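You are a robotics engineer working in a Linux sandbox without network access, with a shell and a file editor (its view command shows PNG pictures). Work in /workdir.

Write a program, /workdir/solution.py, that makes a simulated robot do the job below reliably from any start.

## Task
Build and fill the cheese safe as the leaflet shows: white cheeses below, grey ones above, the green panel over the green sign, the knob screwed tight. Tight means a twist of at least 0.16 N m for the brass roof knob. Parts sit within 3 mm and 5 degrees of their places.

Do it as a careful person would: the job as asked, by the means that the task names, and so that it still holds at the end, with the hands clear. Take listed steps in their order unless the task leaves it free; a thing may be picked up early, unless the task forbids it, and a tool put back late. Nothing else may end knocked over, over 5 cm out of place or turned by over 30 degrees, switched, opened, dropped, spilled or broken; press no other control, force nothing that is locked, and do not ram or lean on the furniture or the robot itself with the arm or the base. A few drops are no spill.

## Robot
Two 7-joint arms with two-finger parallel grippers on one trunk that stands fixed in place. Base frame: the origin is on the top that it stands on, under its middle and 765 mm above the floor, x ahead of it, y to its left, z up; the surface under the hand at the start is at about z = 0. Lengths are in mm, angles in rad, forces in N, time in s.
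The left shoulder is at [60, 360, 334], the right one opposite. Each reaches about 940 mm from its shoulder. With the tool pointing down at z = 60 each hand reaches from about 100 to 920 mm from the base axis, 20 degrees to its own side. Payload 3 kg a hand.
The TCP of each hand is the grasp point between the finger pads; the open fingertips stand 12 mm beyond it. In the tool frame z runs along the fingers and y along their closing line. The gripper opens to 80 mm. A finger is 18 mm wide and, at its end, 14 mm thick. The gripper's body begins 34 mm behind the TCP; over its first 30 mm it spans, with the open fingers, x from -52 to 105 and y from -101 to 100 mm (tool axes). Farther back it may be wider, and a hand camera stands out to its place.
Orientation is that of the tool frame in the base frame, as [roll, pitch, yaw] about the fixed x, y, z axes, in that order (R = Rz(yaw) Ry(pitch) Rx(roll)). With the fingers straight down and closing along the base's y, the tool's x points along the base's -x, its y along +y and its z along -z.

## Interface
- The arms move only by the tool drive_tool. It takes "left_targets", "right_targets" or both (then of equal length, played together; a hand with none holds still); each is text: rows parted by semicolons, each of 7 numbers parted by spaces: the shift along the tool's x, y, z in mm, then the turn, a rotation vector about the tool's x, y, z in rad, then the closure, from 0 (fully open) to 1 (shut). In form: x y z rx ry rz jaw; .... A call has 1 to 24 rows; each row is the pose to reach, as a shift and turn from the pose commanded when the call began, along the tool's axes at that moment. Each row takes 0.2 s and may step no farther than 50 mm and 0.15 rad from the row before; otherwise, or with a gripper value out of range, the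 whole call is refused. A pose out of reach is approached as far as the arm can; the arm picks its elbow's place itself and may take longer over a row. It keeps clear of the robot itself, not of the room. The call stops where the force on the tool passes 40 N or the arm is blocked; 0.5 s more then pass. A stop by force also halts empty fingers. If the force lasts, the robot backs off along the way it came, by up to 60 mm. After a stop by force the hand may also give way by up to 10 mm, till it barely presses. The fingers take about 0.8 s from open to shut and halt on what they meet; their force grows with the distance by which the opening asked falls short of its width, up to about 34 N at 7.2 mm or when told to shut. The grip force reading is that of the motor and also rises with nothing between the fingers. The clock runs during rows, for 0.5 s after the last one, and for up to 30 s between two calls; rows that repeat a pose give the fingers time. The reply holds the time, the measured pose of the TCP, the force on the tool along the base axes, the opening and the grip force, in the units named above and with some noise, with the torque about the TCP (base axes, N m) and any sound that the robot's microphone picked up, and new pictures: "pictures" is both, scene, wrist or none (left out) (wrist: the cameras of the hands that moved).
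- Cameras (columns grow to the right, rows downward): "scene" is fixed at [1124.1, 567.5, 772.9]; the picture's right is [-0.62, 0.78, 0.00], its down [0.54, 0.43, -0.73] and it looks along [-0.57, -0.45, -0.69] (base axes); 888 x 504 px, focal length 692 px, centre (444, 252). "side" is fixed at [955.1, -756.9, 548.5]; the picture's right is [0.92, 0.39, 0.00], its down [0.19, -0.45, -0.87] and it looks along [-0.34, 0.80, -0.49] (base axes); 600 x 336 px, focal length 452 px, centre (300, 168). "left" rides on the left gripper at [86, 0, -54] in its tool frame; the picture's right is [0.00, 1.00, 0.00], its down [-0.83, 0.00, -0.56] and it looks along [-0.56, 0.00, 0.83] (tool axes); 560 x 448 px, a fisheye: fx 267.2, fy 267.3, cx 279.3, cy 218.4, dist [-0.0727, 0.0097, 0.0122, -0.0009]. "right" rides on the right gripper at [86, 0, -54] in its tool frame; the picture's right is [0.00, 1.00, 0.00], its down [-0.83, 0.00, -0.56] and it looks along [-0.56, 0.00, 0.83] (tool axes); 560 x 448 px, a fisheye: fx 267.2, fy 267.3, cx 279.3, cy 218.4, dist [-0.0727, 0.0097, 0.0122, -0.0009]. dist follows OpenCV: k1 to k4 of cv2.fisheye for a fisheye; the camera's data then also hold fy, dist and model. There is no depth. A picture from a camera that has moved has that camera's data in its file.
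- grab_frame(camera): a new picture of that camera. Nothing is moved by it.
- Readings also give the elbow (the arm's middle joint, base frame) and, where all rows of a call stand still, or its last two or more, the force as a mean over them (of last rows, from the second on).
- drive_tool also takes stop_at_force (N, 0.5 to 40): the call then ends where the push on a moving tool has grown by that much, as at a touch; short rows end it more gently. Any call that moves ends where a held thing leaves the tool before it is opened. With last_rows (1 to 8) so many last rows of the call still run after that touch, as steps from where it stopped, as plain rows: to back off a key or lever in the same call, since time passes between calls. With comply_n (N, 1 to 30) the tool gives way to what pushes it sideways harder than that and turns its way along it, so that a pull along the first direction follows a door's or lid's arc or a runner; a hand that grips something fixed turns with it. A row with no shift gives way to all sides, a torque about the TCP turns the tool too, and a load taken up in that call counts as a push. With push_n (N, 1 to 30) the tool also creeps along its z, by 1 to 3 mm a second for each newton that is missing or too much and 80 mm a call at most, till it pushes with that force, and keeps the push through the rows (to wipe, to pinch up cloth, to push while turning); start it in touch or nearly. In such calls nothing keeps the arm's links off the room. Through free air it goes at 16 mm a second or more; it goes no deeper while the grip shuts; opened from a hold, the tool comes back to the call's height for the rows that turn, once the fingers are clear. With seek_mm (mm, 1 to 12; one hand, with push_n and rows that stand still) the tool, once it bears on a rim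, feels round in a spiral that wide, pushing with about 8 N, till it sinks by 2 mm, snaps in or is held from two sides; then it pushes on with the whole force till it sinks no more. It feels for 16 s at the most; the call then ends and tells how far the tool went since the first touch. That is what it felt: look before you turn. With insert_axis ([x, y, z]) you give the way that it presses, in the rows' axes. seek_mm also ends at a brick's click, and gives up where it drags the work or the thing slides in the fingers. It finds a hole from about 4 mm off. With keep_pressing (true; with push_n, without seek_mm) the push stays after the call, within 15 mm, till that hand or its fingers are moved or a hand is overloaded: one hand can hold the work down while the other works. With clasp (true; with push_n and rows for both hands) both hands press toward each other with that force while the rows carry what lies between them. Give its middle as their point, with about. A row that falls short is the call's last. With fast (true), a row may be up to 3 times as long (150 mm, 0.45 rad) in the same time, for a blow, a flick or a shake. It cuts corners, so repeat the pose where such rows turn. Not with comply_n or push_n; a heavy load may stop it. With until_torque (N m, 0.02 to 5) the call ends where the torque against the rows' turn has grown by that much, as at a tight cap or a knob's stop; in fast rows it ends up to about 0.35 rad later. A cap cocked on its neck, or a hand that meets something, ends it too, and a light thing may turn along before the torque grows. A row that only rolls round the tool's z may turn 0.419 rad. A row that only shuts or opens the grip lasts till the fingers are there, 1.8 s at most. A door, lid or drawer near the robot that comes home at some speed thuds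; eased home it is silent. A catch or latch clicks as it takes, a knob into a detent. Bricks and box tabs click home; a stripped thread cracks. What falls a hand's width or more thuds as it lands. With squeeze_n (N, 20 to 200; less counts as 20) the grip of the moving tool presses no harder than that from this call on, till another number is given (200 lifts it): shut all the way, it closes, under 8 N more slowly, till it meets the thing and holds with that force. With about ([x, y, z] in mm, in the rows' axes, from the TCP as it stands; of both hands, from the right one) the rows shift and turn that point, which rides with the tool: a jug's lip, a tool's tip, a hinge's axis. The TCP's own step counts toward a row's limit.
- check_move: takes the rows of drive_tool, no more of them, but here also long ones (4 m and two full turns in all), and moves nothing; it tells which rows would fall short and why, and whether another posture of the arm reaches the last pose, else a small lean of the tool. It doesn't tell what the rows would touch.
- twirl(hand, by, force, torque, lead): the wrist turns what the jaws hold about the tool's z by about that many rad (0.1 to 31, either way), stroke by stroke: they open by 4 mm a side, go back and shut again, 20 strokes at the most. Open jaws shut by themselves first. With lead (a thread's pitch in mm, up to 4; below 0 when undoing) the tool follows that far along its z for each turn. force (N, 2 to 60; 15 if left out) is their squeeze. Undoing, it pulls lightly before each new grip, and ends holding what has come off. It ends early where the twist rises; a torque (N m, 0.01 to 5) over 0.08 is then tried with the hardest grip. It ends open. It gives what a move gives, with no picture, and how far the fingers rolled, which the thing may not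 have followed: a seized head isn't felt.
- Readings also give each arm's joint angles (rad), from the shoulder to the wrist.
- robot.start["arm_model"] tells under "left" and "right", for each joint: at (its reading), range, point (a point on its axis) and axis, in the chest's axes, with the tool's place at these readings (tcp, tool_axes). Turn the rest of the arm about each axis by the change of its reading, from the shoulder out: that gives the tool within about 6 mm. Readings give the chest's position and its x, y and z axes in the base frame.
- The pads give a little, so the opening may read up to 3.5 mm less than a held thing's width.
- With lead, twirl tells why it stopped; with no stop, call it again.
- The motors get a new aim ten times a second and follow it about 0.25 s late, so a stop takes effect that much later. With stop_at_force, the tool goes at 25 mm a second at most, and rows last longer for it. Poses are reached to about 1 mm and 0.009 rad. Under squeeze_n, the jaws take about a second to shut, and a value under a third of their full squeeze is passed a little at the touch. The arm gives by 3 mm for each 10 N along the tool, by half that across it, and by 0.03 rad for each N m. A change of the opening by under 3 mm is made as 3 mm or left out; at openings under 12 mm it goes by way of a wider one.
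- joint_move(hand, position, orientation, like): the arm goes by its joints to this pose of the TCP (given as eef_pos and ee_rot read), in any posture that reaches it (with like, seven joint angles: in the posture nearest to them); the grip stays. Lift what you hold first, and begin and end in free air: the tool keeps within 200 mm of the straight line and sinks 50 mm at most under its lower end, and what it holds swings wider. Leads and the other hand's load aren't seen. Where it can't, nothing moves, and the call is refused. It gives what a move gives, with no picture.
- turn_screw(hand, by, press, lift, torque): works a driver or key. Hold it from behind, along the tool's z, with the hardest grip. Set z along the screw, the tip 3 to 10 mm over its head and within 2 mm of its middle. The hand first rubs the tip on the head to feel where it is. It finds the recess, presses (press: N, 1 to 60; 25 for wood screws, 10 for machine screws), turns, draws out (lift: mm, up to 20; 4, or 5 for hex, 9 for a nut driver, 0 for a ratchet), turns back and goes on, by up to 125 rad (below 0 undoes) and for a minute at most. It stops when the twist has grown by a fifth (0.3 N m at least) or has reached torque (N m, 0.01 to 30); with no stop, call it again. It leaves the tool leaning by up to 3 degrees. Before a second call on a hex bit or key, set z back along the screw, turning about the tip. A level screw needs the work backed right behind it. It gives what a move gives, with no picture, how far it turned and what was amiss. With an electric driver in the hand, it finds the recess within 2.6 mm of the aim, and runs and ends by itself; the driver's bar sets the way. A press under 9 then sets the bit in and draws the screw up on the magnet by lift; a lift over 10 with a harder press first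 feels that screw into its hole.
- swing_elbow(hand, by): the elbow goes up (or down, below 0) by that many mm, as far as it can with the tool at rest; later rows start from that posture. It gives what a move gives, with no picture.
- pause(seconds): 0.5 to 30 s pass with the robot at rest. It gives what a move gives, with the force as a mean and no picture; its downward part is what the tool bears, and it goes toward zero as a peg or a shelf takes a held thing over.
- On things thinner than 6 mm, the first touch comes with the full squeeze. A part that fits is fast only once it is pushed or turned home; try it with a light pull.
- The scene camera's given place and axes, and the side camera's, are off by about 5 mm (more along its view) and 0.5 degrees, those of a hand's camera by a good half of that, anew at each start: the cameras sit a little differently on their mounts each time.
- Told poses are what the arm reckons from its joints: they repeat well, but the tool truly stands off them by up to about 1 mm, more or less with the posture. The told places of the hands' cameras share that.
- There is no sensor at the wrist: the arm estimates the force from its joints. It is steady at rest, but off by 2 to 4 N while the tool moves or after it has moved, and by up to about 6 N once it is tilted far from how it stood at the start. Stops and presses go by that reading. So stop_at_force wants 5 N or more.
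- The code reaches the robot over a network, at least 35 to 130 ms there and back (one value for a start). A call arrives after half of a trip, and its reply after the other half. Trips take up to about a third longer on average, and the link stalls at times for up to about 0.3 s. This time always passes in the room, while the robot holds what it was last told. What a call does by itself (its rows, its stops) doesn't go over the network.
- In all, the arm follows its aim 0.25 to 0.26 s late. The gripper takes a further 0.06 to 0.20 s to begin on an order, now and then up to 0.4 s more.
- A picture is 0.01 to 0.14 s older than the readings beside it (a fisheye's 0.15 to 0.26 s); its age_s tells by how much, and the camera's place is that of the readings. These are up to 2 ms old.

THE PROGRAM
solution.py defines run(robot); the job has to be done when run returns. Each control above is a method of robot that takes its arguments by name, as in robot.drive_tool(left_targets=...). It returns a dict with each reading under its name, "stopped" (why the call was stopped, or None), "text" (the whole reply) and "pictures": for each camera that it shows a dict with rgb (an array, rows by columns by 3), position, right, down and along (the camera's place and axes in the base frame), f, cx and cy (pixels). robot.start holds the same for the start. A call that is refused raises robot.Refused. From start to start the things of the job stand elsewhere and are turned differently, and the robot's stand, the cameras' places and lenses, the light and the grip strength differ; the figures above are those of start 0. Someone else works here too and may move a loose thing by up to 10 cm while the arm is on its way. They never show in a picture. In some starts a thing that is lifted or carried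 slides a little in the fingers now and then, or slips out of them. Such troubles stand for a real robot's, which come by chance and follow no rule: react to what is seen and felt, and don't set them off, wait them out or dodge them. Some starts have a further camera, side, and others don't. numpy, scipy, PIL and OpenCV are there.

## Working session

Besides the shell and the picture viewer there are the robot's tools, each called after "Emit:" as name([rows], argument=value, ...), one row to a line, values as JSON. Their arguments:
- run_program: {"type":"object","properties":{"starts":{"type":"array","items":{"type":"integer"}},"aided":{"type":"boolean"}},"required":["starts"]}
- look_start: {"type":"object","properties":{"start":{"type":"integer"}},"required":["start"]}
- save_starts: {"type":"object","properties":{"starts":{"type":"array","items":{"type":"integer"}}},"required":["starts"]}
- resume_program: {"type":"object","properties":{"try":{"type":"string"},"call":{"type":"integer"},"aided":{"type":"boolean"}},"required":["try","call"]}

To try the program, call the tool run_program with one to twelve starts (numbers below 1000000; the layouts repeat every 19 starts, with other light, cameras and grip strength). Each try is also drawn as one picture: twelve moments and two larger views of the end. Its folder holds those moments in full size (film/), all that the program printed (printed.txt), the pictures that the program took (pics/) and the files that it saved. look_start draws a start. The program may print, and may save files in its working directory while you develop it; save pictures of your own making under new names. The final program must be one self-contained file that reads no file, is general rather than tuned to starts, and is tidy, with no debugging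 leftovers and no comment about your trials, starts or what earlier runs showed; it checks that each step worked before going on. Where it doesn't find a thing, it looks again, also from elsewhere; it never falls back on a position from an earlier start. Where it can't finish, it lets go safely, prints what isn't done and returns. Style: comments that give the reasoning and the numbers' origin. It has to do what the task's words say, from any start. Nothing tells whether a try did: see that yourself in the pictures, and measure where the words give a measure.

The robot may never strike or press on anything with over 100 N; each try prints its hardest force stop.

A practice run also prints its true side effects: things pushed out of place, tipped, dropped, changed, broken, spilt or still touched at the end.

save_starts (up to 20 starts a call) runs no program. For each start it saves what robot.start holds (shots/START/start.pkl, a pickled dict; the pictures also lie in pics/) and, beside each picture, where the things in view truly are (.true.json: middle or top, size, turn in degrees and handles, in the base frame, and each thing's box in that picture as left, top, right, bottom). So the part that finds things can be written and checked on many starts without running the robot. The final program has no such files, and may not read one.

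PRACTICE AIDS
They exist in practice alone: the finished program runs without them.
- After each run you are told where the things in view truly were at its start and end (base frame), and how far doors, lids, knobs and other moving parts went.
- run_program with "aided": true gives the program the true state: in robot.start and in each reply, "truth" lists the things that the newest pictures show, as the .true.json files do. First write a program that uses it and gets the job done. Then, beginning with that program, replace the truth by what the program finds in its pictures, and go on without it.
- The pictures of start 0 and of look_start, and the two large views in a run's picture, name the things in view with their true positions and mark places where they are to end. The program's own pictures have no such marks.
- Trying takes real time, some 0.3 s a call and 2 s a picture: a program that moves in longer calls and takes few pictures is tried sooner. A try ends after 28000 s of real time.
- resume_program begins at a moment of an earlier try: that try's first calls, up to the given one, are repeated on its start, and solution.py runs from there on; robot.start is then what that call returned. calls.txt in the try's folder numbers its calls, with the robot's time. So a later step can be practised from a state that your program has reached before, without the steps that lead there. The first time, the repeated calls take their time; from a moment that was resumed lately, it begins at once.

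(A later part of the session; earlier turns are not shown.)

```bash
cd /workdir && ls && wc -l src/*.py && cat dev/build.py && cat tmp/cfg.json && ls dev
```

```text
dev
pics
runs
shots
solution.py
src
start0
tmp
  147 src/a_geometry.py
  284 src/b_shapes.py
  186 src/c_sight.py
  123 src/d_search.py
  192 src/e_arm.py
  273 src/f_scene.py
  509 src/g_job.py
 1714 total
"""build.py [tail files...]: src/*.py (+ dev tails) -> solution.py"""
import sys,glob
s=''.join(open(f).read() for f in sorted(glob.glob('/workdir/src/*.py')))
for t in sys.argv[1:]: s+=open('/workdir/dev/'+t).read()+'\n'
open('/workdir/solution.py','w').write(s.rstrip()+'\n')
compile(s,'solution.py','exec'); print(len(s.splitlines()),'lines')
{"steps":99}
allplans.py
build.py
data.py
dims.py
e1.py
e2.py
e3.py
e4.py
guard.py
lg.sh
mont.py
off.py
sub.py
t_dev.py
t_knob.py
t_reach.py
t_survey.py
vis.py
xlib.py
```

```bash
cd /workdir && cat src/a_geometry.py src/b_shapes.py
```

```text
import functools
import itertools

import cv2
import numpy as np
from scipy.spatial.transform import Rotation

rad = np.radians
UP = np.array([0.0, 0.0, 1.0])


# ---------------------------------------------------------------- geometry
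# Poses are 4 x 4 matrices; lengths are in mm.

def shift(x=0.0, y=0.0, z=0.0):
    T = np.eye(4)
    T[:3, 3] = x, y, z
    return T


def turn(x=0.0, y=0.0, z=0.0):
    """The turn by this rotation vector."""
    T = np.eye(4)
    T[:3, :3] = Rotation.from_rotvec([x, y, z]).as_matrix()
    return T


def inv(T):
    out = np.eye(4)
    out[:3, :3] = T[:3, :3].T
    out[:3, 3] = -T[:3, :3].T @ T[:3, 3]
    return out


def carry(T, points):
    return np.asarray(points, float) @ T[:3, :3].T + T[:3, 3]


def rotvec(T):
    return Rotation.from_matrix(T[:3, :3]).as_rotvec()


def yaw_of(T):
    return np.arctan2(T[1, 0] - T[0, 1], T[0, 0] + T[1, 1])


def tilt_of(T):
    return np.arccos(np.clip(T[2, 2], -1, 1))


def wrap(angle, period=2 * np.pi):
    return (angle + period / 2) % period - period / 2


def unit(v):
    v = np.asarray(v, float)
    return v / (np.linalg.norm(v, axis=-1, keepdims=True) + 1e-12)


def nudged(T, step, about):
    """T after a shift step[:3] and a turn step[3:] about a point, both in base axes."""
    return shift(*(about + step[:3])) @ turn(*step[3:]) @ shift(*-about) @ T


def apart(A, B):
    """Distance and angle between two poses."""
    return np.linalg.norm(A[:3, 3] - B[:3, 3]), np.linalg.norm(rotvec(inv(A) @ B))


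def between(A, B, share):
    out = A @ turn(*rotvec(inv(A) @ B) * share)
    out[:3, 3] = A[:3, 3] + share * (B[:3, 3] - A[:3, 3])
    return out


def rectangle(width, depth, x=0.0, y=0.0):
    return np.array([[-1, -1], [1, -1], [1, 1], [-1, 1]]) * [width / 2, depth / 2] + [x, y]


def polygon(radius, corners, x=0.0, phase=0.0):
    a = phase + np.arange(corners) * 2 * np.pi / corners
    return np.c_[x + radius * np.cos(a), radius * np.sin(a)]


def at_height(outline, z):
    return np.c_[outline, np.full(len(outline), float(z))]


class Solid:
    """A convex body between two outlines with matching corners, kept as its face planes."""

    def __init__(self, lower, upper):
        lower, upper = np.asarray(lower, float), np.asarray(upper, float)
        self.corners = np.vstack([lower, upper])
        self.middle = self.corners.mean(0)
        self.radius = np.linalg.norm(self.corners - self.middle, axis=1).max()
        self.lower, self.upper = lower, upper
        along = np.roll(lower, -1, 0) - lower
        caps = [np.cross(o[1] - o[0], o[2] - o[1]) for o in (lower, upper)]
        normals = unit(np.vstack([np.cross(along, upper - lower)] + caps))
        on = np.vstack([lower, lower[0], upper[0]])
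        self.normals = normals * np.sign(((on - self.middle) * normals).sum(1))[:, None]
        self.offsets = (on * self.normals).sum(1)

    def distance(self, points):
        """Distance from the body (a lower bound beyond its edges), below 0 inside."""
        return (points @ self.normals.T - self.offsets).max(-1)

    def blocks(self, points, eye, grow):
        """Which of the sight lines from the points to the eye pass through the body."""
        start = points @ self.normals.T - self.offsets - grow
        rate = (eye - points) @ self.normals.T
        rate[np.abs(rate) < 1e-9] = 1e-9
        t = -start / rate
        enter = np.where(rate < 0, t, 0).max(1).clip(0)
        leave = np.where(rate > 0, t, 1).min(1).clip(None, 1)
        return enter < leave

    def skin(self, gap):
        """Points all over the surface, about gap apart."""
        def line(a, b):
            return np.linspace(a, b, int(np.linalg.norm(b - a, axis=-1).max() / gap) + 2)
        quads = [(self.lower[k - 1], self.lower[k], self.upper[k - 1], self.upper[k])
                 for k in range(len(self.lower))]
        for cap in (self.lower, self.upper):
            quads += [(cap[k], cap[k + 1], cap[-1 - k], cap[-2 - k])
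                      for k in range(len(cap) // 2 - 1)]
        sheets = []
        for a, b, c, d in quads:
            sides = line(np.array([a, c]), np.array([b, d]))
            sheets.append(line(sides[:, 0], sides[:, 1]).reshape(-1, 3))
        return np.unique(np.vstack(sheets).round(2), axis=0)


def prism(outline, low, high):
    return Solid(at_height(outline, low), at_height(outline, high))


def box(x0, x1, y0, y1, z0, z1):
    return prism(rectangle(x1 - x0, y1 - y0, (x0 + x1) / 2, (y0 + y1) / 2), z0, z1)


def hand_down(yaw=0.0, pitch=0.0):
    """Fingers down. At yaw 0 the camera is on the robot's side; pitch makes it look steeper."""
    return turn(z=yaw) @ np.diag([-1.0, 1.0, -1.0, 1.0]) @ turn(y=pitch)


# ---------------------------------------------------------------- the kit and the hand

class Shape:
    """What a part looks like: solids for sight lines and clearance, edges to be fitted."""

    def __init__(self, name, solids, gap, pivot_z):
        self.name, self.solids, self.gap = name, solids, gap
        self.pivot = np.array([0.0, 0.0, pivot_z])
        self.points, self.tangents = np.zeros((0, 3)), np.zeros((0, 3))
        self.weights = np.zeros(0)
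        self.rounds, self.rims, self.grasps, self.twins = [], [], [], [np.eye(4)]

    def skin(self):
        return np.vstack([solid.skin(7) for solid in self.solids])

    def bounds(self):
        return self.skin.min(0), self.skin.max(0)

    def distance(self, points):
        return np.min([solid.distance(points) for solid in self.solids], 0)

    def line(self, a, b, weight=1.0):
        a, b = np.asarray(a, float), np.asarray(b, float)
        length = np.linalg.norm(b - a)
        count = max(1, round((length - 1.5) / self.gap))
        # The ends are left out: corners are blurred.
        share = (0.75 + (np.arange(count) + 0.5) / count * (length - 1.5)) / length
        self.add(a + share[:, None] * (b - a), np.tile(unit(b - a), (count, 1)), weight)

    def add(self, points, tangents, weight):
        self.points = np.vstack([self.points, points])
        self.tangents = np.vstack([self.tangents, tangents])
        self.weights = np.r_[self.weights, np.full(len(points), weight)]

    def loop(self, corners, weight=1.0):
        for a, b in zip(corners, np.roll(corners, -1, 0)):
            self.line(a, b, weight)

    def uprights(self, outline, low, high, weight=1.0):
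        for x, y in outline:
            self.line((x, y, low), (x, y, high), weight)

    def circle(self, radius, z, x=0.0, weight=1.0):
        ring = polygon(1.0, round(2 * np.pi * radius / self.gap))
        self.add(at_height(ring * radius + [x, 0], z), at_height(ring[:, ::-1] * [-1, 1], 0), weight)

    def alike(self, turns, over=False):
        """It looks the same after so many equal turns about its z, and perhaps upside down."""
        self.twins = [turn(z=2 * np.pi * k / turns) for k in range(turns)]
        if over:
            self.twins += [T @ shift(*self.pivot) @ turn(x=np.pi) @ shift(*-self.pivot) for T in self.twins]

    def grasp(self, z, yaw, width, pitches, cost=0.0, x=0.0):
        for pitch in pitches:
            self.grasps.append((shift(x, 0, z) @ hand_down(yaw, rad(pitch)), width, cost))

    def edges_from(self, eye):
        """Edge points, tangents and weights; round walls and rims have theirs where the eye puts them."""
        points, tangents, weights = [self.points], [self.tangents], [self.weights]
        for radius, low, high in self.rounds:
            far = np.hypot(eye[0], eye[1])
            if far > radius * 1.2:
                z = np.arange(low + self.gap / 2, high, self.gap)
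                for side in (-1, 1):
                    a = np.arctan2(eye[1], eye[0]) + side * np.arccos(radius / far)
                    points.append(np.c_[np.tile(radius * np.array([np.cos(a), np.sin(a)]), (len(z), 1)), z])
                    tangents.append(np.tile(UP, (len(z), 1)))
                    weights.append(np.ones(len(z)))
        for radius, z, rounding, side in self.rims:
            out = at_height(polygon(1.0, round(2 * np.pi * (radius + rounding) / self.gap)), 0)
            sight = eye - out * radius - z * UP
            across, up = (sight * out).sum(1), sight[:, 2]
            # The normal that the line of sight grazes, if the rounded quarter has it.
            angle = np.arctan2(up, across) + np.array([[-1], [1]]) * np.arccos(np.minimum(rounding / np.hypot(across, up), 1))
            for a in angle:
                keep = (np.cos(a) > 0) & (side * np.sin(a) > 0)
                normal = out[keep] * np.cos(a[keep, None]) + UP * np.sin(a[keep, None])
                points.append(out[keep] * radius + z * UP + rounding * normal)
                tangents.append(unit(np.cross(normal, sight[keep])))
                weights.append(np.ones(keep.sum()))
        return np.vstack(points), np.vstack(tangents), np.concatenate(weights)


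class Thing:
    """A shape at a pose. Once it is built in, seat is its pose in the base's axes."""

    def __init__(self, shape, pose):
        self.shape, self.pose, self.name, self.seat = shape, pose, shape.name, None
        self.flat = False       # known to lie flat on the table or a tray
        self.doubted = False    # one picture has already missed it where it really was

    @property
    def pivot(self):
        return carry(self.pose, self.shape.pivot)

    @property
    def skin(self):
        return carry(self.pose, self.shape.skin)


def leeway(shift_mm, height_mm, tilt, spin):
    return np.array([shift_mm, shift_mm, height_mm, tilt, tilt, spin], float)


FIXED = leeway(1e-3, 1e-3, 1e-5, 1e-5)
MOUNT_LEEWAY = leeway(3, 3, 0.01, 0.01)

# The kit's sizes were measured in the hand cameras' pictures. Every part has its origin in
# the middle of its underside. The base's x runs along its slots; its green sign is at -y.
BASE_TOP, TRAY_TOP = 28.0, 8.0
POST_PLACE, POST_HEIGHT, SOCKET_DEPTH = 70.0, 115.0, 20.0
RING_PLACE, DISH_PLATE, SHELF_PLATE = 30.0, 8.0, 51.0
RECESS_DEPTH, SLOT_DEPTH, LIP_DEPTH = 5.0, 5.0, 5.0
PANEL_HEIGHT, BLOCK_TOP, STUD_TOP = 94.0, 42.0, 55.0
HOLDER_PLACES, POST_ROW, PANEL_ROW = (-120, -40, 40, 120), -40.0, 64.0
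LEAFLET_LEAN = turn(y=-0.55)


def make_base():
    # The solid ends just under the top, so that what lies flush with the top counts as seen.
    s = Shape("base", [box(-92, 92, -92, 92, 0, BASE_TOP - 0.5)], 4.0, BASE_TOP)
    s.loop(at_height(rectangle(183.5, 183.5), BASE_TOP), 0.6)
    s.uprights(rectangle(184, 184), 2, BASE_TOP, 0.3)
    for x, y in rectangle(2 * POST_PLACE, 2 * POST_PLACE):
        s.loop(at_height(rectangle(22.4, 22.4, x, y), BASE_TOP), 1.5)
    for y in (-47, 47):
        s.loop(at_height(rectangle(101.2, 9, 0, y), BASE_TOP))
    s.loop(at_height(rectangle(113.3, 57.2), BASE_TOP), 0.6)
    s.alike(2)
    return s


def add_rings_and_tab(s, plate):
    tab_top = plate + 28
    for x in (-RING_PLACE, RING_PLACE):
        s.solids.append(prism(polygon(24.5, 12, x), plate, plate + 4))
        s.circle(24.7, plate + 3.8, x, 0.3)
        s.circle(22.0, plate + 3.8, x, 0.3)
    s.solids.append(box(-6, 6, -15, 15, plate, tab_top - 1.5))
    s.loop(at_height(rectangle(11.6, 29.6), tab_top - 0.8), 0.5)
    s.uprights(rectangle(11.8, 28.8), plate + 4, tab_top - 3, 0.5)
    s.alike(2)
    # The fingertips, 12 mm beyond the TCP, stay 4 mm over the rings.
    s.grasp(plate + 20.5, np.pi / 2, 12, (0, -15, 15))
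    s.grasp(plate + 20.5, 0, 30, (0, -15, 15), cost=3)


def make_dish():
    s = Shape("dish", [box(-56, 56, -28, 28, 0, DISH_PLATE)], 3.0, DISH_PLATE)
    s.loop(at_height(rectangle(112, 56), DISH_PLATE))
    s.loop(at_height(rectangle(112, 56), 0), 0.5)
    add_rings_and_tab(s, DISH_PLATE)
    return s


def make_shelf():
    s = Shape("shelf", [box(-55, 55, -51, 51, 46, SHELF_PLATE)], 3.5, 40)
    s.loop(at_height(rectangle(110, 102), SHELF_PLATE))
    for y in (-47, 47):
        s.solids.append(box(-50, 50, y - 4, y + 4, 0, 46))
        s.loop(at_height(rectangle(100, 8, 0, y), 0), 1.5)
        s.uprights(rectangle(100, 8, 0, y), 0, 46, 1.5)
    for x in (-55, 55):
        s.line((x, -51, 46), (x, 51, 46), 0.5)
    add_rings_and_tab(s, SHELF_PLATE)
    return s


def make_cheese():
    r, f = 20.35, 4.3       # the radius as it shows, and that of its rounded rims
    layers = [at_height(polygon(q, 16), z) for q, z in ((r - f, 0), (20, f), (20, 22 - f), (r - f, 22))]
    s = Shape("cheese", [Solid(a, b) for a, b in zip(layers, layers[1:])], 2.5, 11)
    s.rims += [(r - f, 22 - f, f, 1), (r - f, f, f, -1)]
    s.rounds.append((r, f, 22 - f))
    s.alike(24, over=True)
    # The lower corner of a leaning fingertip has to stay over the 4 mm ring, too.
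    s.grasp(19.5, 0, 40, (0,))
    s.grasp(21.5, 0, 40, (-15, 15))
    s.grasp(22.5, 0, 40, (-30, 30, 38, 45))
    return s


def make_post():
    arm = np.array([[11, -11], [11, -3.6], [6, -3.6], [6, 3.6], [11, 3.6]])
    outline = np.vstack([arm @ turn(z=k * np.pi / 2)[:2, :2].T for k in range(4)])
    s = Shape("post", [box(-6, 6, -6, 6, 0, POST_HEIGHT)], 2.5, POST_HEIGHT / 2)
    s.solids += [prism(rectangle(7.4, 7.4, x, y), 0, POST_HEIGHT) for x, y in rectangle(14.6, 14.6)]
    s.loop(at_height(outline, POST_HEIGHT), 2)
    s.loop(at_height(outline, 0), 2)
    s.uprights(outline[np.abs(outline).max(1) > 10], 0, POST_HEIGHT, 0.6)
    s.alike(4, over=True)
    s.grasp(POST_HEIGHT - 17, 0, 22, (0, -15, 15, -30, 30))
    return s


def make_panel():
    s = Shape("panel", [box(-63.5, 63.5, -3, 3, z, z + 13) for z in (0, 81)], 3.0, PANEL_HEIGHT / 2)
    s.solids += [box(x, x + 16.25, -3, 3, 13, 81) for x in (-63.5, 47.25)]
    s.solids.append(box(-48, 48, -0.5, 0.5, 13, 81))
    s.loop(at_height(rectangle(127, 6), PANEL_HEIGHT))
    s.loop(at_height(rectangle(127, 6), 0))
    s.uprights(rectangle(127, 6), 0, PANEL_HEIGHT)
    for y in (-3, 3):
        s.loop(np.array([[x, y, z] for x, z in rectangle(94.5, 68, 0, 47)]), 0.4)
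    s.alike(2, over=True)
    s.grasp(PANEL_HEIGHT - 6.5, 0, 6, (0, -15, 15))
    return s


def make_roof():
    eave, ridge, block = rectangle(178, 178), rectangle(39.4, 39.4), rectangle(33.6, 33.6)
    s = Shape("roof", [prism(eave, 0, 10.8), Solid(at_height(eave, 10.8), at_height(ridge, 25.7)),
                       prism(block, 25.7, BLOCK_TOP), prism(polygon(3, 8), BLOCK_TOP, STUD_TOP)], 3.5, 20)
    s.loop(at_height(eave, 10.8))
    s.loop(at_height(eave, 0), 0.5)
    s.uprights(eave, 0, 10.8)
    for a, b in zip(at_height(eave, 10.8), at_height(ridge, 25.7)):
        s.line(a, b, 0.3)
    s.loop(at_height(block, BLOCK_TOP - 0.3), 1.5)
    s.loop(at_height(block, 25.7))
    s.uprights(block, 25.7, BLOCK_TOP)
    s.alike(4)
    s.grasp(BLOCK_TOP - 1, 0, 33.6, (0,))
    return s


def make_knob():
    head = polygon(15 / np.cos(np.pi / 8), 8, phase=np.pi / 8)
    dome = Solid(at_height(head, 26.6), at_height(head * 0.45, 32))
    s = Shape("knob", [prism(polygon(9.8, 12), 0, 16.6), prism(head, 16.6, 26.6), dome], 2.0, 20)
    s.loop(at_height(head, 26.6))
    s.loop(at_height(head, 16.6), 0.7)
    s.circle(9.8, 0)
    s.rounds.append((9.8, 0, 16))
    s.alike(8)
    s.grasp(23, 0, 30, (0, -20, 20, -35, 35, 45))
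    return s


def make_tray(name="tray"):
    s = Shape(name, [prism(rectangle(329, 268.5), 0, TRAY_TOP - 0.5)], 5.0, TRAY_TOP)
    s.loop(at_height(rectangle(313.6, 253.3), TRAY_TOP))        # where its dark mat ends
    s.alike(2)
    return s


def make_rack():
    """The other tray, with a row of holders for posts and one for panels."""
    s = make_tray("rack")
    s.alike(1)
    for x in HOLDER_PLACES:
        for outline, top in ((rectangle(33.3, 33.3, x, POST_ROW), 20), (rectangle(19.8, 89.5, x, PANEL_ROW), 24)):
            s.solids.append(prism(outline, TRAY_TOP, top))
            s.loop(at_height(outline, top))
    return s


def make_leaflet():
    """The card, 424 by 301, leaning back toward -x, and its flat foot."""
    card = [carry(LEAFLET_LEAN, at_height(rectangle(6, 424, -3), z)) for z in (0, 301)]
    s = Shape("leaflet", [Solid(*card), box(-170, -5, -212, 212, 0, 6)], 8.0, 0)
    s.loop(carry(LEAFLET_LEAN, [[0, -212, 0], [0, 212, 0], [0, 212, 301], [0, -212, 301]]))
    return s


BASE, DISH, SHELF, CHEESE, POST = make_base(), make_dish(), make_shelf(), make_cheese(), make_post()
PANEL, ROOF, KNOB = make_panel(), make_roof(), make_knob()
TRAY, RACK, LEAFLET = make_tray(), make_rack(), make_leaflet()
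KIT = {ROOF: 1, SHELF: 1, DISH: 1, KNOB: 1, POST: 4, PANEL: 4, CHEESE: 4}

# The hand in the tool's axes, from its data sheet and from pictures by the other hand:
# body, the box on its back, camera and camera arm.
HAND = [box(-18, 18, -101, 101, -50, -34), box(-31, 31, -101, 101, -112, -50),
        box(-52, -25, -18, 18, -90, -48), box(74, 110, -22, 22, -82, -44), box(28, 86, -16, 16, -98, -64)]
FINGER = [box(-9.5, 9.5, 0, 15, -6, 12.5), box(-11, 11, 2, 27, -34, -6)]
ARM = Shape("arm", HAND + [box(-11, 11, -67, 67, -34, 12.5), prism(polygon(95, 8), -330, -112)], 8.0, 0)


def finger_poses(opening):
    return [turn(z=a) @ shift(y=opening / 2) for a in (0, np.pi)]
```

```bash
cd /workdir && cat src/c_sight.py src/d_search.py
```

```text
# ---------------------------------------------------------------- pictures

class View:
    """One picture with its camera's pose and what stood in the way when it was taken."""

    def __init__(self, picture, name, pose):
        self.name, self.pose = name, pose
        self.focus = np.array([picture["f"], picture.get("fy", picture["f"])])
        self.centre = np.array([picture["cx"], picture["cy"]])
        self.dist = picture["dist"] if picture.get("model") == "fisheye" else None
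        self.rgb = np.asarray(picture["rgb"], np.float32)
        # Brightness and two colour differences: wood on wood differs in any of them.
        mix = np.array([[0.3, 0.55, 0.15], [0.6, -0.6, 0.0], [0.2, 0.2, -0.4]], np.float32)
        self.image = cv2.GaussianBlur(self.rgb @ mix.T, (0, 0), 0.6)
        self.blockers, self.edgels = [], None

    @property
    def eye(self):
        return self.pose[:3, 3]

    def project(self, points):
        """Pixels of base-frame points, and which of them lie in the picture."""
        c = (points - self.eye) @ self.pose[:3, :3]
        r = np.hypot(c[..., 0], c[..., 1]) + 1e-9
        angle = np.arctan2(r, c[..., 2])
        if self.dist is None:
            out = np.tan(np.minimum(angle, 1.4))
        else:
            out = angle * np.polyval(list(self.dist[::-1]) + [1.0], angle * angle)
        uv = self.centre + self.focus * c[..., :2] * (out / r)[..., None]
        size = np.array(self.rgb.shape[1::-1])
        # The fisheye's picture is a disc that ends a little beyond 1.08 rad.
        return uv, (angle < 1.06) & (uv > 5).all(-1) & (uv < size - 6).all(-1)

    def rays(self, uv):
        """Base-frame directions of pixels."""
        flat = (uv - self.centre) / self.focus
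        out = np.linalg.norm(flat, axis=-1, keepdims=True) + 1e-9
        angle = np.arctan(out)
        if self.dist is not None:
            for _ in range(10):
                angle = out / np.polyval(list(self.dist[::-1]) + [1.0], np.minimum(angle * angle, 2))
        return np.concatenate([np.sin(angle) * flat / out, np.cos(angle)], -1) @ self.pose[:3, :3].T

    def sample(self, image, uv):
        uv = uv.astype(np.float32)
        flat = uv.reshape(len(uv), -1, 2)
        out = cv2.remap(image, flat, None, cv2.INTER_CUBIC, borderMode=cv2.BORDER_REPLICATE)
        return out.reshape(uv.shape[:-1] + image.shape[2:])

    def clear(self, points, things=(), own=None):
        """Which points no hand and none of the things hides.

        Other things are taken a little too large, so that their outlines are not mistaken
        for the point's edge; the point's own thing too small, so that its skin counts as seen.
        """
        free = np.ones(len(points), bool)
        if not len(points):
            return free
        middle = points.mean(0)
        spread = np.linalg.norm(points - middle, axis=1).max()
        bodies = [(solids, T, 2.0) for solids, T in self.blockers]
        bodies += [(t.shape.solids, t.pose, -0.25 if t is own else 0.3) for t in things]
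        for solids, T, grow in bodies:
            back = inv(T)
            local, eye, mid = carry(back, points), carry(back, self.eye), carry(back, middle)
            line = eye - mid
            for solid in solids:
                share = np.clip((solid.middle - mid) @ line / (line @ line), 0, 1)
                miss = np.linalg.norm(mid + share * line - solid.middle)
                if miss < solid.radius + spread + 3:
                    free &= ~solid.blocks(local, eye, grow)
        return free


class Trace:
    """The edges that a picture shows near those of one thing, point by point."""

    def __init__(self, view, thing, things, reach):
        self.view, self.thing = view, thing
        shape = thing.shape
        local, tangents, weight = shape.edges_from(carry(inv(thing.pose), view.eye))
        points = carry(thing.pose, local)
        uv, keep = view.project(points)
        keep[keep] = view.clear(points[keep], things, thing)
        step = view.project(points + tangents @ thing.pose[:3, :3].T * 0.5)[0] - uv
        # An edge counts by its length in the picture: 3 px make a full measurement.
        length = np.linalg.norm(step, axis=1) * 2 * shape.gap
        keep &= length > 0.7
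        self.local, self.uv = local[keep], uv[keep]
        self.weight = weight[keep] * np.minimum(length[keep] / 3, 1)
        along = unit(step[keep])
        self.normal = along[:, ::-1] * [1, -1]
        if not keep.any():
            return
        self.offsets = np.arange(-reach, reach + 0.1, 0.5)
        wide = np.array([-1, 0, 1]) * np.clip(length[keep] / 3, 0.6, 2.5)[:, None]
        grid = (self.uv[:, None, None] + self.offsets[None, :, None, None] * self.normal[:, None, None]
                + wide[:, None, :, None] * along[:, None, None])
        profile = view.sample(view.image, grid).mean(2)
        slope = np.linalg.norm(profile[:, 2:] - profile[:, :-2], axis=2)
        before, here, after = slope[:, :-2], slope[:, 1:-1], slope[:, 2:]
        peak = (here > before) & (here >= after)
        self.places = self.offsets[2:-2] + 0.25 * (before - after) / np.minimum(
            before - 2 * here + after, -1e-6) * peak
        # Grain and noise make about 3 grey levels a pixel, true edges 6 and more. The halo
        # beside a sharpened edge is told from it by being much the weaker of the two.
        strongest = cv2.dilate(here, np.ones((1, 11), np.uint8))
        self.strength = peak * here ** 2 / (here ** 2 + 5.0 ** 2) * (here / (strongest + 1e-6)) ** 1.5

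    def pull(self, sigma):
        """For each point: the way to its edge in px, the trust in it, and the point itself."""
        points = carry(self.thing.pose, self.local)
        uv = self.view.project(points)[0]
        way = self.places - ((uv - self.uv) * self.normal).sum(1)[:, None]
        like = self.strength * np.exp(-0.5 * (way / sigma) ** 2)
        total = like.sum(1)
        return (like * way).sum(1) / (total + 1e-9), total, points, uv

    def gradient(self, points, uv):
        """Pixels across the edge for each mm that a point moves along the base's axes."""
        moved = self.view.project(points[None] + np.eye(3)[:, None] * 0.1)[0]
        return ((moved - uv) * self.normal).sum(2).T / 0.1


def support(views, thing, things):
    """The share of a thing's visible edges that the pictures confirm, and their amount."""
    found = amount = 0.0
    for view in views:
        trace = Trace(view, thing, things, 4)
        if len(trace.local):
            found += trace.pull(0.9)[1].clip(0, 1) @ trace.weight
            amount += trace.weight.sum()
    return found / (amount + 3), amount


def fit(views, slack, things, sigmas=(3, 2, 1.2, 0.8), mounts=None, riders=()):
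    """Move things till their edges lie on the pictures' edges.

    slack: {thing: how far it may be off, in mm and rad along its own six axes}.
    riders: things that keep their seats on the first of these. mounts: {camera name: its
    mount's error}, which is then fitted too. Every edge point is drawn to the picture's
    edges within sigma pixels; sigma shrinks from round to round, so that a rough pose ends
    on the nearest true edges.
    """
    names = sorted(mounts or ())
    items = list(slack) + names
    block = {item: slice(6 * k, 6 * k + 6) for k, item in enumerate(items)}
    stiff = 1 / np.concatenate(list(slack.values()) + [MOUNT_LEEWAY] * len(names)) ** 2
    moved = np.zeros(6 * len(items))

    def columns(T, about, points, gradient):
        return np.c_[gradient @ T[:3, :3], np.cross(points - about, gradient) @ T[:3, :3]]

    for sigma in sigmas:
        traces = [Trace(v, t, things, np.ceil(2.5 * sigma + 2)) for v in views for t in [*slack, *riders]]
        traces = [t for t in traces if len(t.local)]
        for _ in range(4):
            normal, right = np.diag(stiff), -stiff * moved
            for trace in traces:
                view, thing = trace.view, trace.thing if trace.thing in slack else items[0]
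                way, total, points, uv = trace.pull(sigma)
                gradient = trace.gradient(points, uv)
                rows = np.zeros((len(way), len(moved)))
                rows[:, block[thing]] = columns(thing.pose, thing.pivot, points, gradient)
                if view.name in block:
                    rows[:, block[view.name]] = -columns(view.pose, view.eye, points, gradient)
                # Neighbouring points err alike, so each counts as less sure than it is.
                weight = trace.weight * total / (total + 0.15) / max(sigma, 1.0) ** 2
                normal += rows.T @ (rows * weight[:, None])
                right += rows.T @ (way * weight)
            step = np.linalg.solve(normal, right)
            moved += step
            for thing in slack:
                s, pivot = step[block[thing]], thing.shape.pivot
                thing.pose = thing.pose @ shift(*(pivot + s[:3])) @ turn(*s[3:]) @ shift(*-pivot)
            for rider in riders:
                rider.pose = items[0].pose @ rider.seat
            for name in names:
                change = shift(*step[block[name]][:3]) @ turn(*step[block[name]][3:])
                mounts[name] = mounts[name] @ change
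                for view in views:
                    if view.name == name:
                        view.pose = view.pose @ change


# ---------------------------------------------------------------- finding things

def edgels(view):
    """The picture's thin edges: where their rays meet a plane 1 mm under the camera, which
    way they would run if they were level (the same at every height), and how clear they are."""
    if view.edgels is None:
        dx, dy = (cv2.Scharr(view.image, cv2.CV_32F, *d) / 32 for d in ((1, 0), (0, 1)))
        xx, xy, yy = (cv2.GaussianBlur((a * b).sum(2), (0, 0), 0.7) for a, b in ((dx, dx), (dx, dy), (dy, dy)))
        across = np.arctan2(2 * xy, xx - yy) / 2
        normal = np.stack([np.cos(across), np.sin(across)], -1)
        size = np.sqrt(np.hypot(xx - yy, 2 * xy))
        uv = np.stack(np.meshgrid(*map(np.arange, size.shape[::-1])), -1).astype(np.float32)
        ridge = (size > 2.5) & (size >= view.sample(size, uv + normal)) & (size >= view.sample(size, uv - normal))
        uv, along, size = uv[ridge], normal[ridge][:, ::-1] * [1, -1], size[ridge]
        first, second = view.rays(uv), view.rays(uv + along)
        down = np.maximum(first[:, 2], second[:, 2]) < -0.3
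        first, second = (r[down, :2] / -r[down, 2:] for r in (first, second))
        way = np.arctan2(*(second - first).T[::-1])
        view.edgels = first, way, size[down] ** 2 / (size[down] ** 2 + 5.0 ** 2)
    return view.edgels


class Chart:
    """Maps of a piece of the table, one for each height and edge direction, from all views."""

    CELL, WAYS = 2.0, 12

    def __init__(self, views, low, high, things=()):
        self.views, self.things, self.low = views, things, np.array(low, float)
        self.size = tuple(((np.array(high) - low) / self.CELL).astype(int)[::-1])
        self.levels = {}

    def level(self, z):
        if z not in self.levels:
            rows, columns = self.size
            total, weight = np.zeros((self.WAYS,) + self.size, np.float32), np.full(self.size, 0.05, np.float32)
            xs, ys = (self.low[k] + (np.arange(n // 5) + 0.5) * n / (n // 5) * self.CELL
                      for k, n in enumerate((columns, rows)))
            spots = at_height(np.stack(np.meshgrid(xs, ys), -1).reshape(-1, 2), z)
            for view in self.views:
                seen = view.project(spots)[1]
                seen[seen] = view.clear(spots[seen], self.things)
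                if not seen.any() or view.eye[2] < z + 30:
                    continue
                # A near and steep view shows more than a far and flat one.
                far = np.linalg.norm(spots - view.eye, axis=1)
                worth = seen * np.minimum(1, 350 / far) ** 2 * ((view.eye[2] - z) / far) ** 2
                worth = cv2.resize(worth.reshape(len(ys), len(xs)).astype(np.float32), (columns, rows))
                total += worth * self.edge_maps(view, z)
                weight += worth
            self.levels[z] = total / weight
        return self.levels[z]

    def edge_maps(self, view, z):
        flat, way, strength = edgels(view)
        column, row = np.round((view.eye[:2] + flat * (view.eye[2] - z) - self.low) / self.CELL).astype(int).T
        keep = (row >= 0) & (row < self.size[0]) & (column >= 0) & (column < self.size[1])
        maps = np.zeros((self.WAYS,) + self.size, np.float32)
        place = way[keep] / np.pi * self.WAYS
        for step in (-1, 0, 1):
            share = np.exp(-0.5 * ((np.round(place) + step - place) / 0.8) ** 2)
            np.maximum.at(maps, ((np.round(place).astype(int) + step) % self.WAYS, row[keep], column[keep]),
                          (share * strength[keep]).astype(np.float32))
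        for plane in maps:
            plane[:] = cv2.GaussianBlur(cv2.dilate(plane, np.ones((3, 3), np.uint8)), (0, 0), 0.8)
            # Where there are edges everywhere, as on gauze or print, one more says little.
            plane -= 0.7 * cv2.blur(plane, (13, 13))
        return maps

    def candidates(self, shape, rest, floor, count):
        """The best poses (score, pose) of a shape that lies in the pose rest on this floor."""
        points, ways, weights = level_edges(shape, rest)
        turns = sum(np.allclose((rest @ T @ inv(rest))[:3, 2], UP, atol=1e-6) for T in shape.twins)
        radius = np.linalg.norm(points[:, :2], axis=1).max()
        yaws = np.arange(0, 2 * np.pi / turns, min(5 / radius, 0.2)) if turns < 12 else [0.0]
        pad = int(radius / self.CELL) + 2
        heights = (np.round((points[:, 2] + floor) / 3) * 3).astype(int)
        maps = {z: np.pad(self.level(z), ((0, 0), (pad, pad), (pad, pad))) for z in set(heights)}
        rows, columns = self.size
        best, best_yaw = np.full(self.size, -1, np.float32), np.zeros(self.size)
        for yaw in yaws:
            cells = np.round(carry(turn(z=yaw), points)[:, :2] / self.CELL).astype(int) + pad
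            planes = np.round((ways + yaw) / np.pi * self.WAYS).astype(int) % self.WAYS
            score = np.zeros(self.size, np.float32)
            for (u, v), z, plane, weight in zip(cells, heights, planes, weights):
                cv2.scaleAdd(maps[z][plane, v:v + rows, u:u + columns], weight, score, score)
            best_yaw[score > best] = yaw
            best = np.maximum(best, score)
        row, column = np.nonzero(best == cv2.dilate(best, np.ones((9, 9), np.uint8)))
        order = np.argsort(-best[row, column])[:count]
        return [(best[r, c], shift(*(self.low + self.CELL * np.array([c, r])), floor) @ turn(z=best_yaw[r, c]) @ rest)
                for r, c in zip(row[order], column[order])]


def level_edges(shape, rest):
    """Up to 120 points on the level edges that show from most sides above."""
    local, tangents, weights = shape.edges_from(carry(inv(rest), 1000 * UP))
    points, tangents = carry(rest, local), tangents @ rest[:3, :3].T
    seen = np.zeros(len(points))
    for eye in carry(inv(rest), at_height(polygon(200, 6, phase=0.3), 500)):
        seen += ~np.any([solid.blocks(local, eye, -0.25) for solid in shape.solids], 0)
    keep = np.nonzero((seen >= 5) & (np.abs(tangents[:, 2]) < 0.05))[0]
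    keep = keep[np.unique(np.linspace(0, len(keep) - 1, 120).astype(int))]
    return points[keep], np.arctan2(tangents[keep, 1], tangents[keep, 0]), weights[keep] / weights[keep].sum()


def best_views(views, thing, things, count=4):
    """The views that show most of a thing."""
    amounts = np.array([Trace(view, thing, things, 1).weight.sum() for view in views])
    return [views[k] for k in np.argsort(-amounts)[:count] if amounts[k] > 0.2 * amounts.max()]


def colour(views, thing, spots, things):
    """The logarithm of red, green and blue at these spots of a thing: the middle one of all."""
    points, found = carry(thing.pose, spots), []
    for view in views:
        uv, seen = view.project(points)
        seen &= view.clear(points, things, thing)
        if seen.sum() > 2:
            found.append(np.log(view.sample(view.rgb, uv[seen]).clip(4)))
    return np.median(np.vstack(found), 0) if found else np.full(3, np.nan)
```

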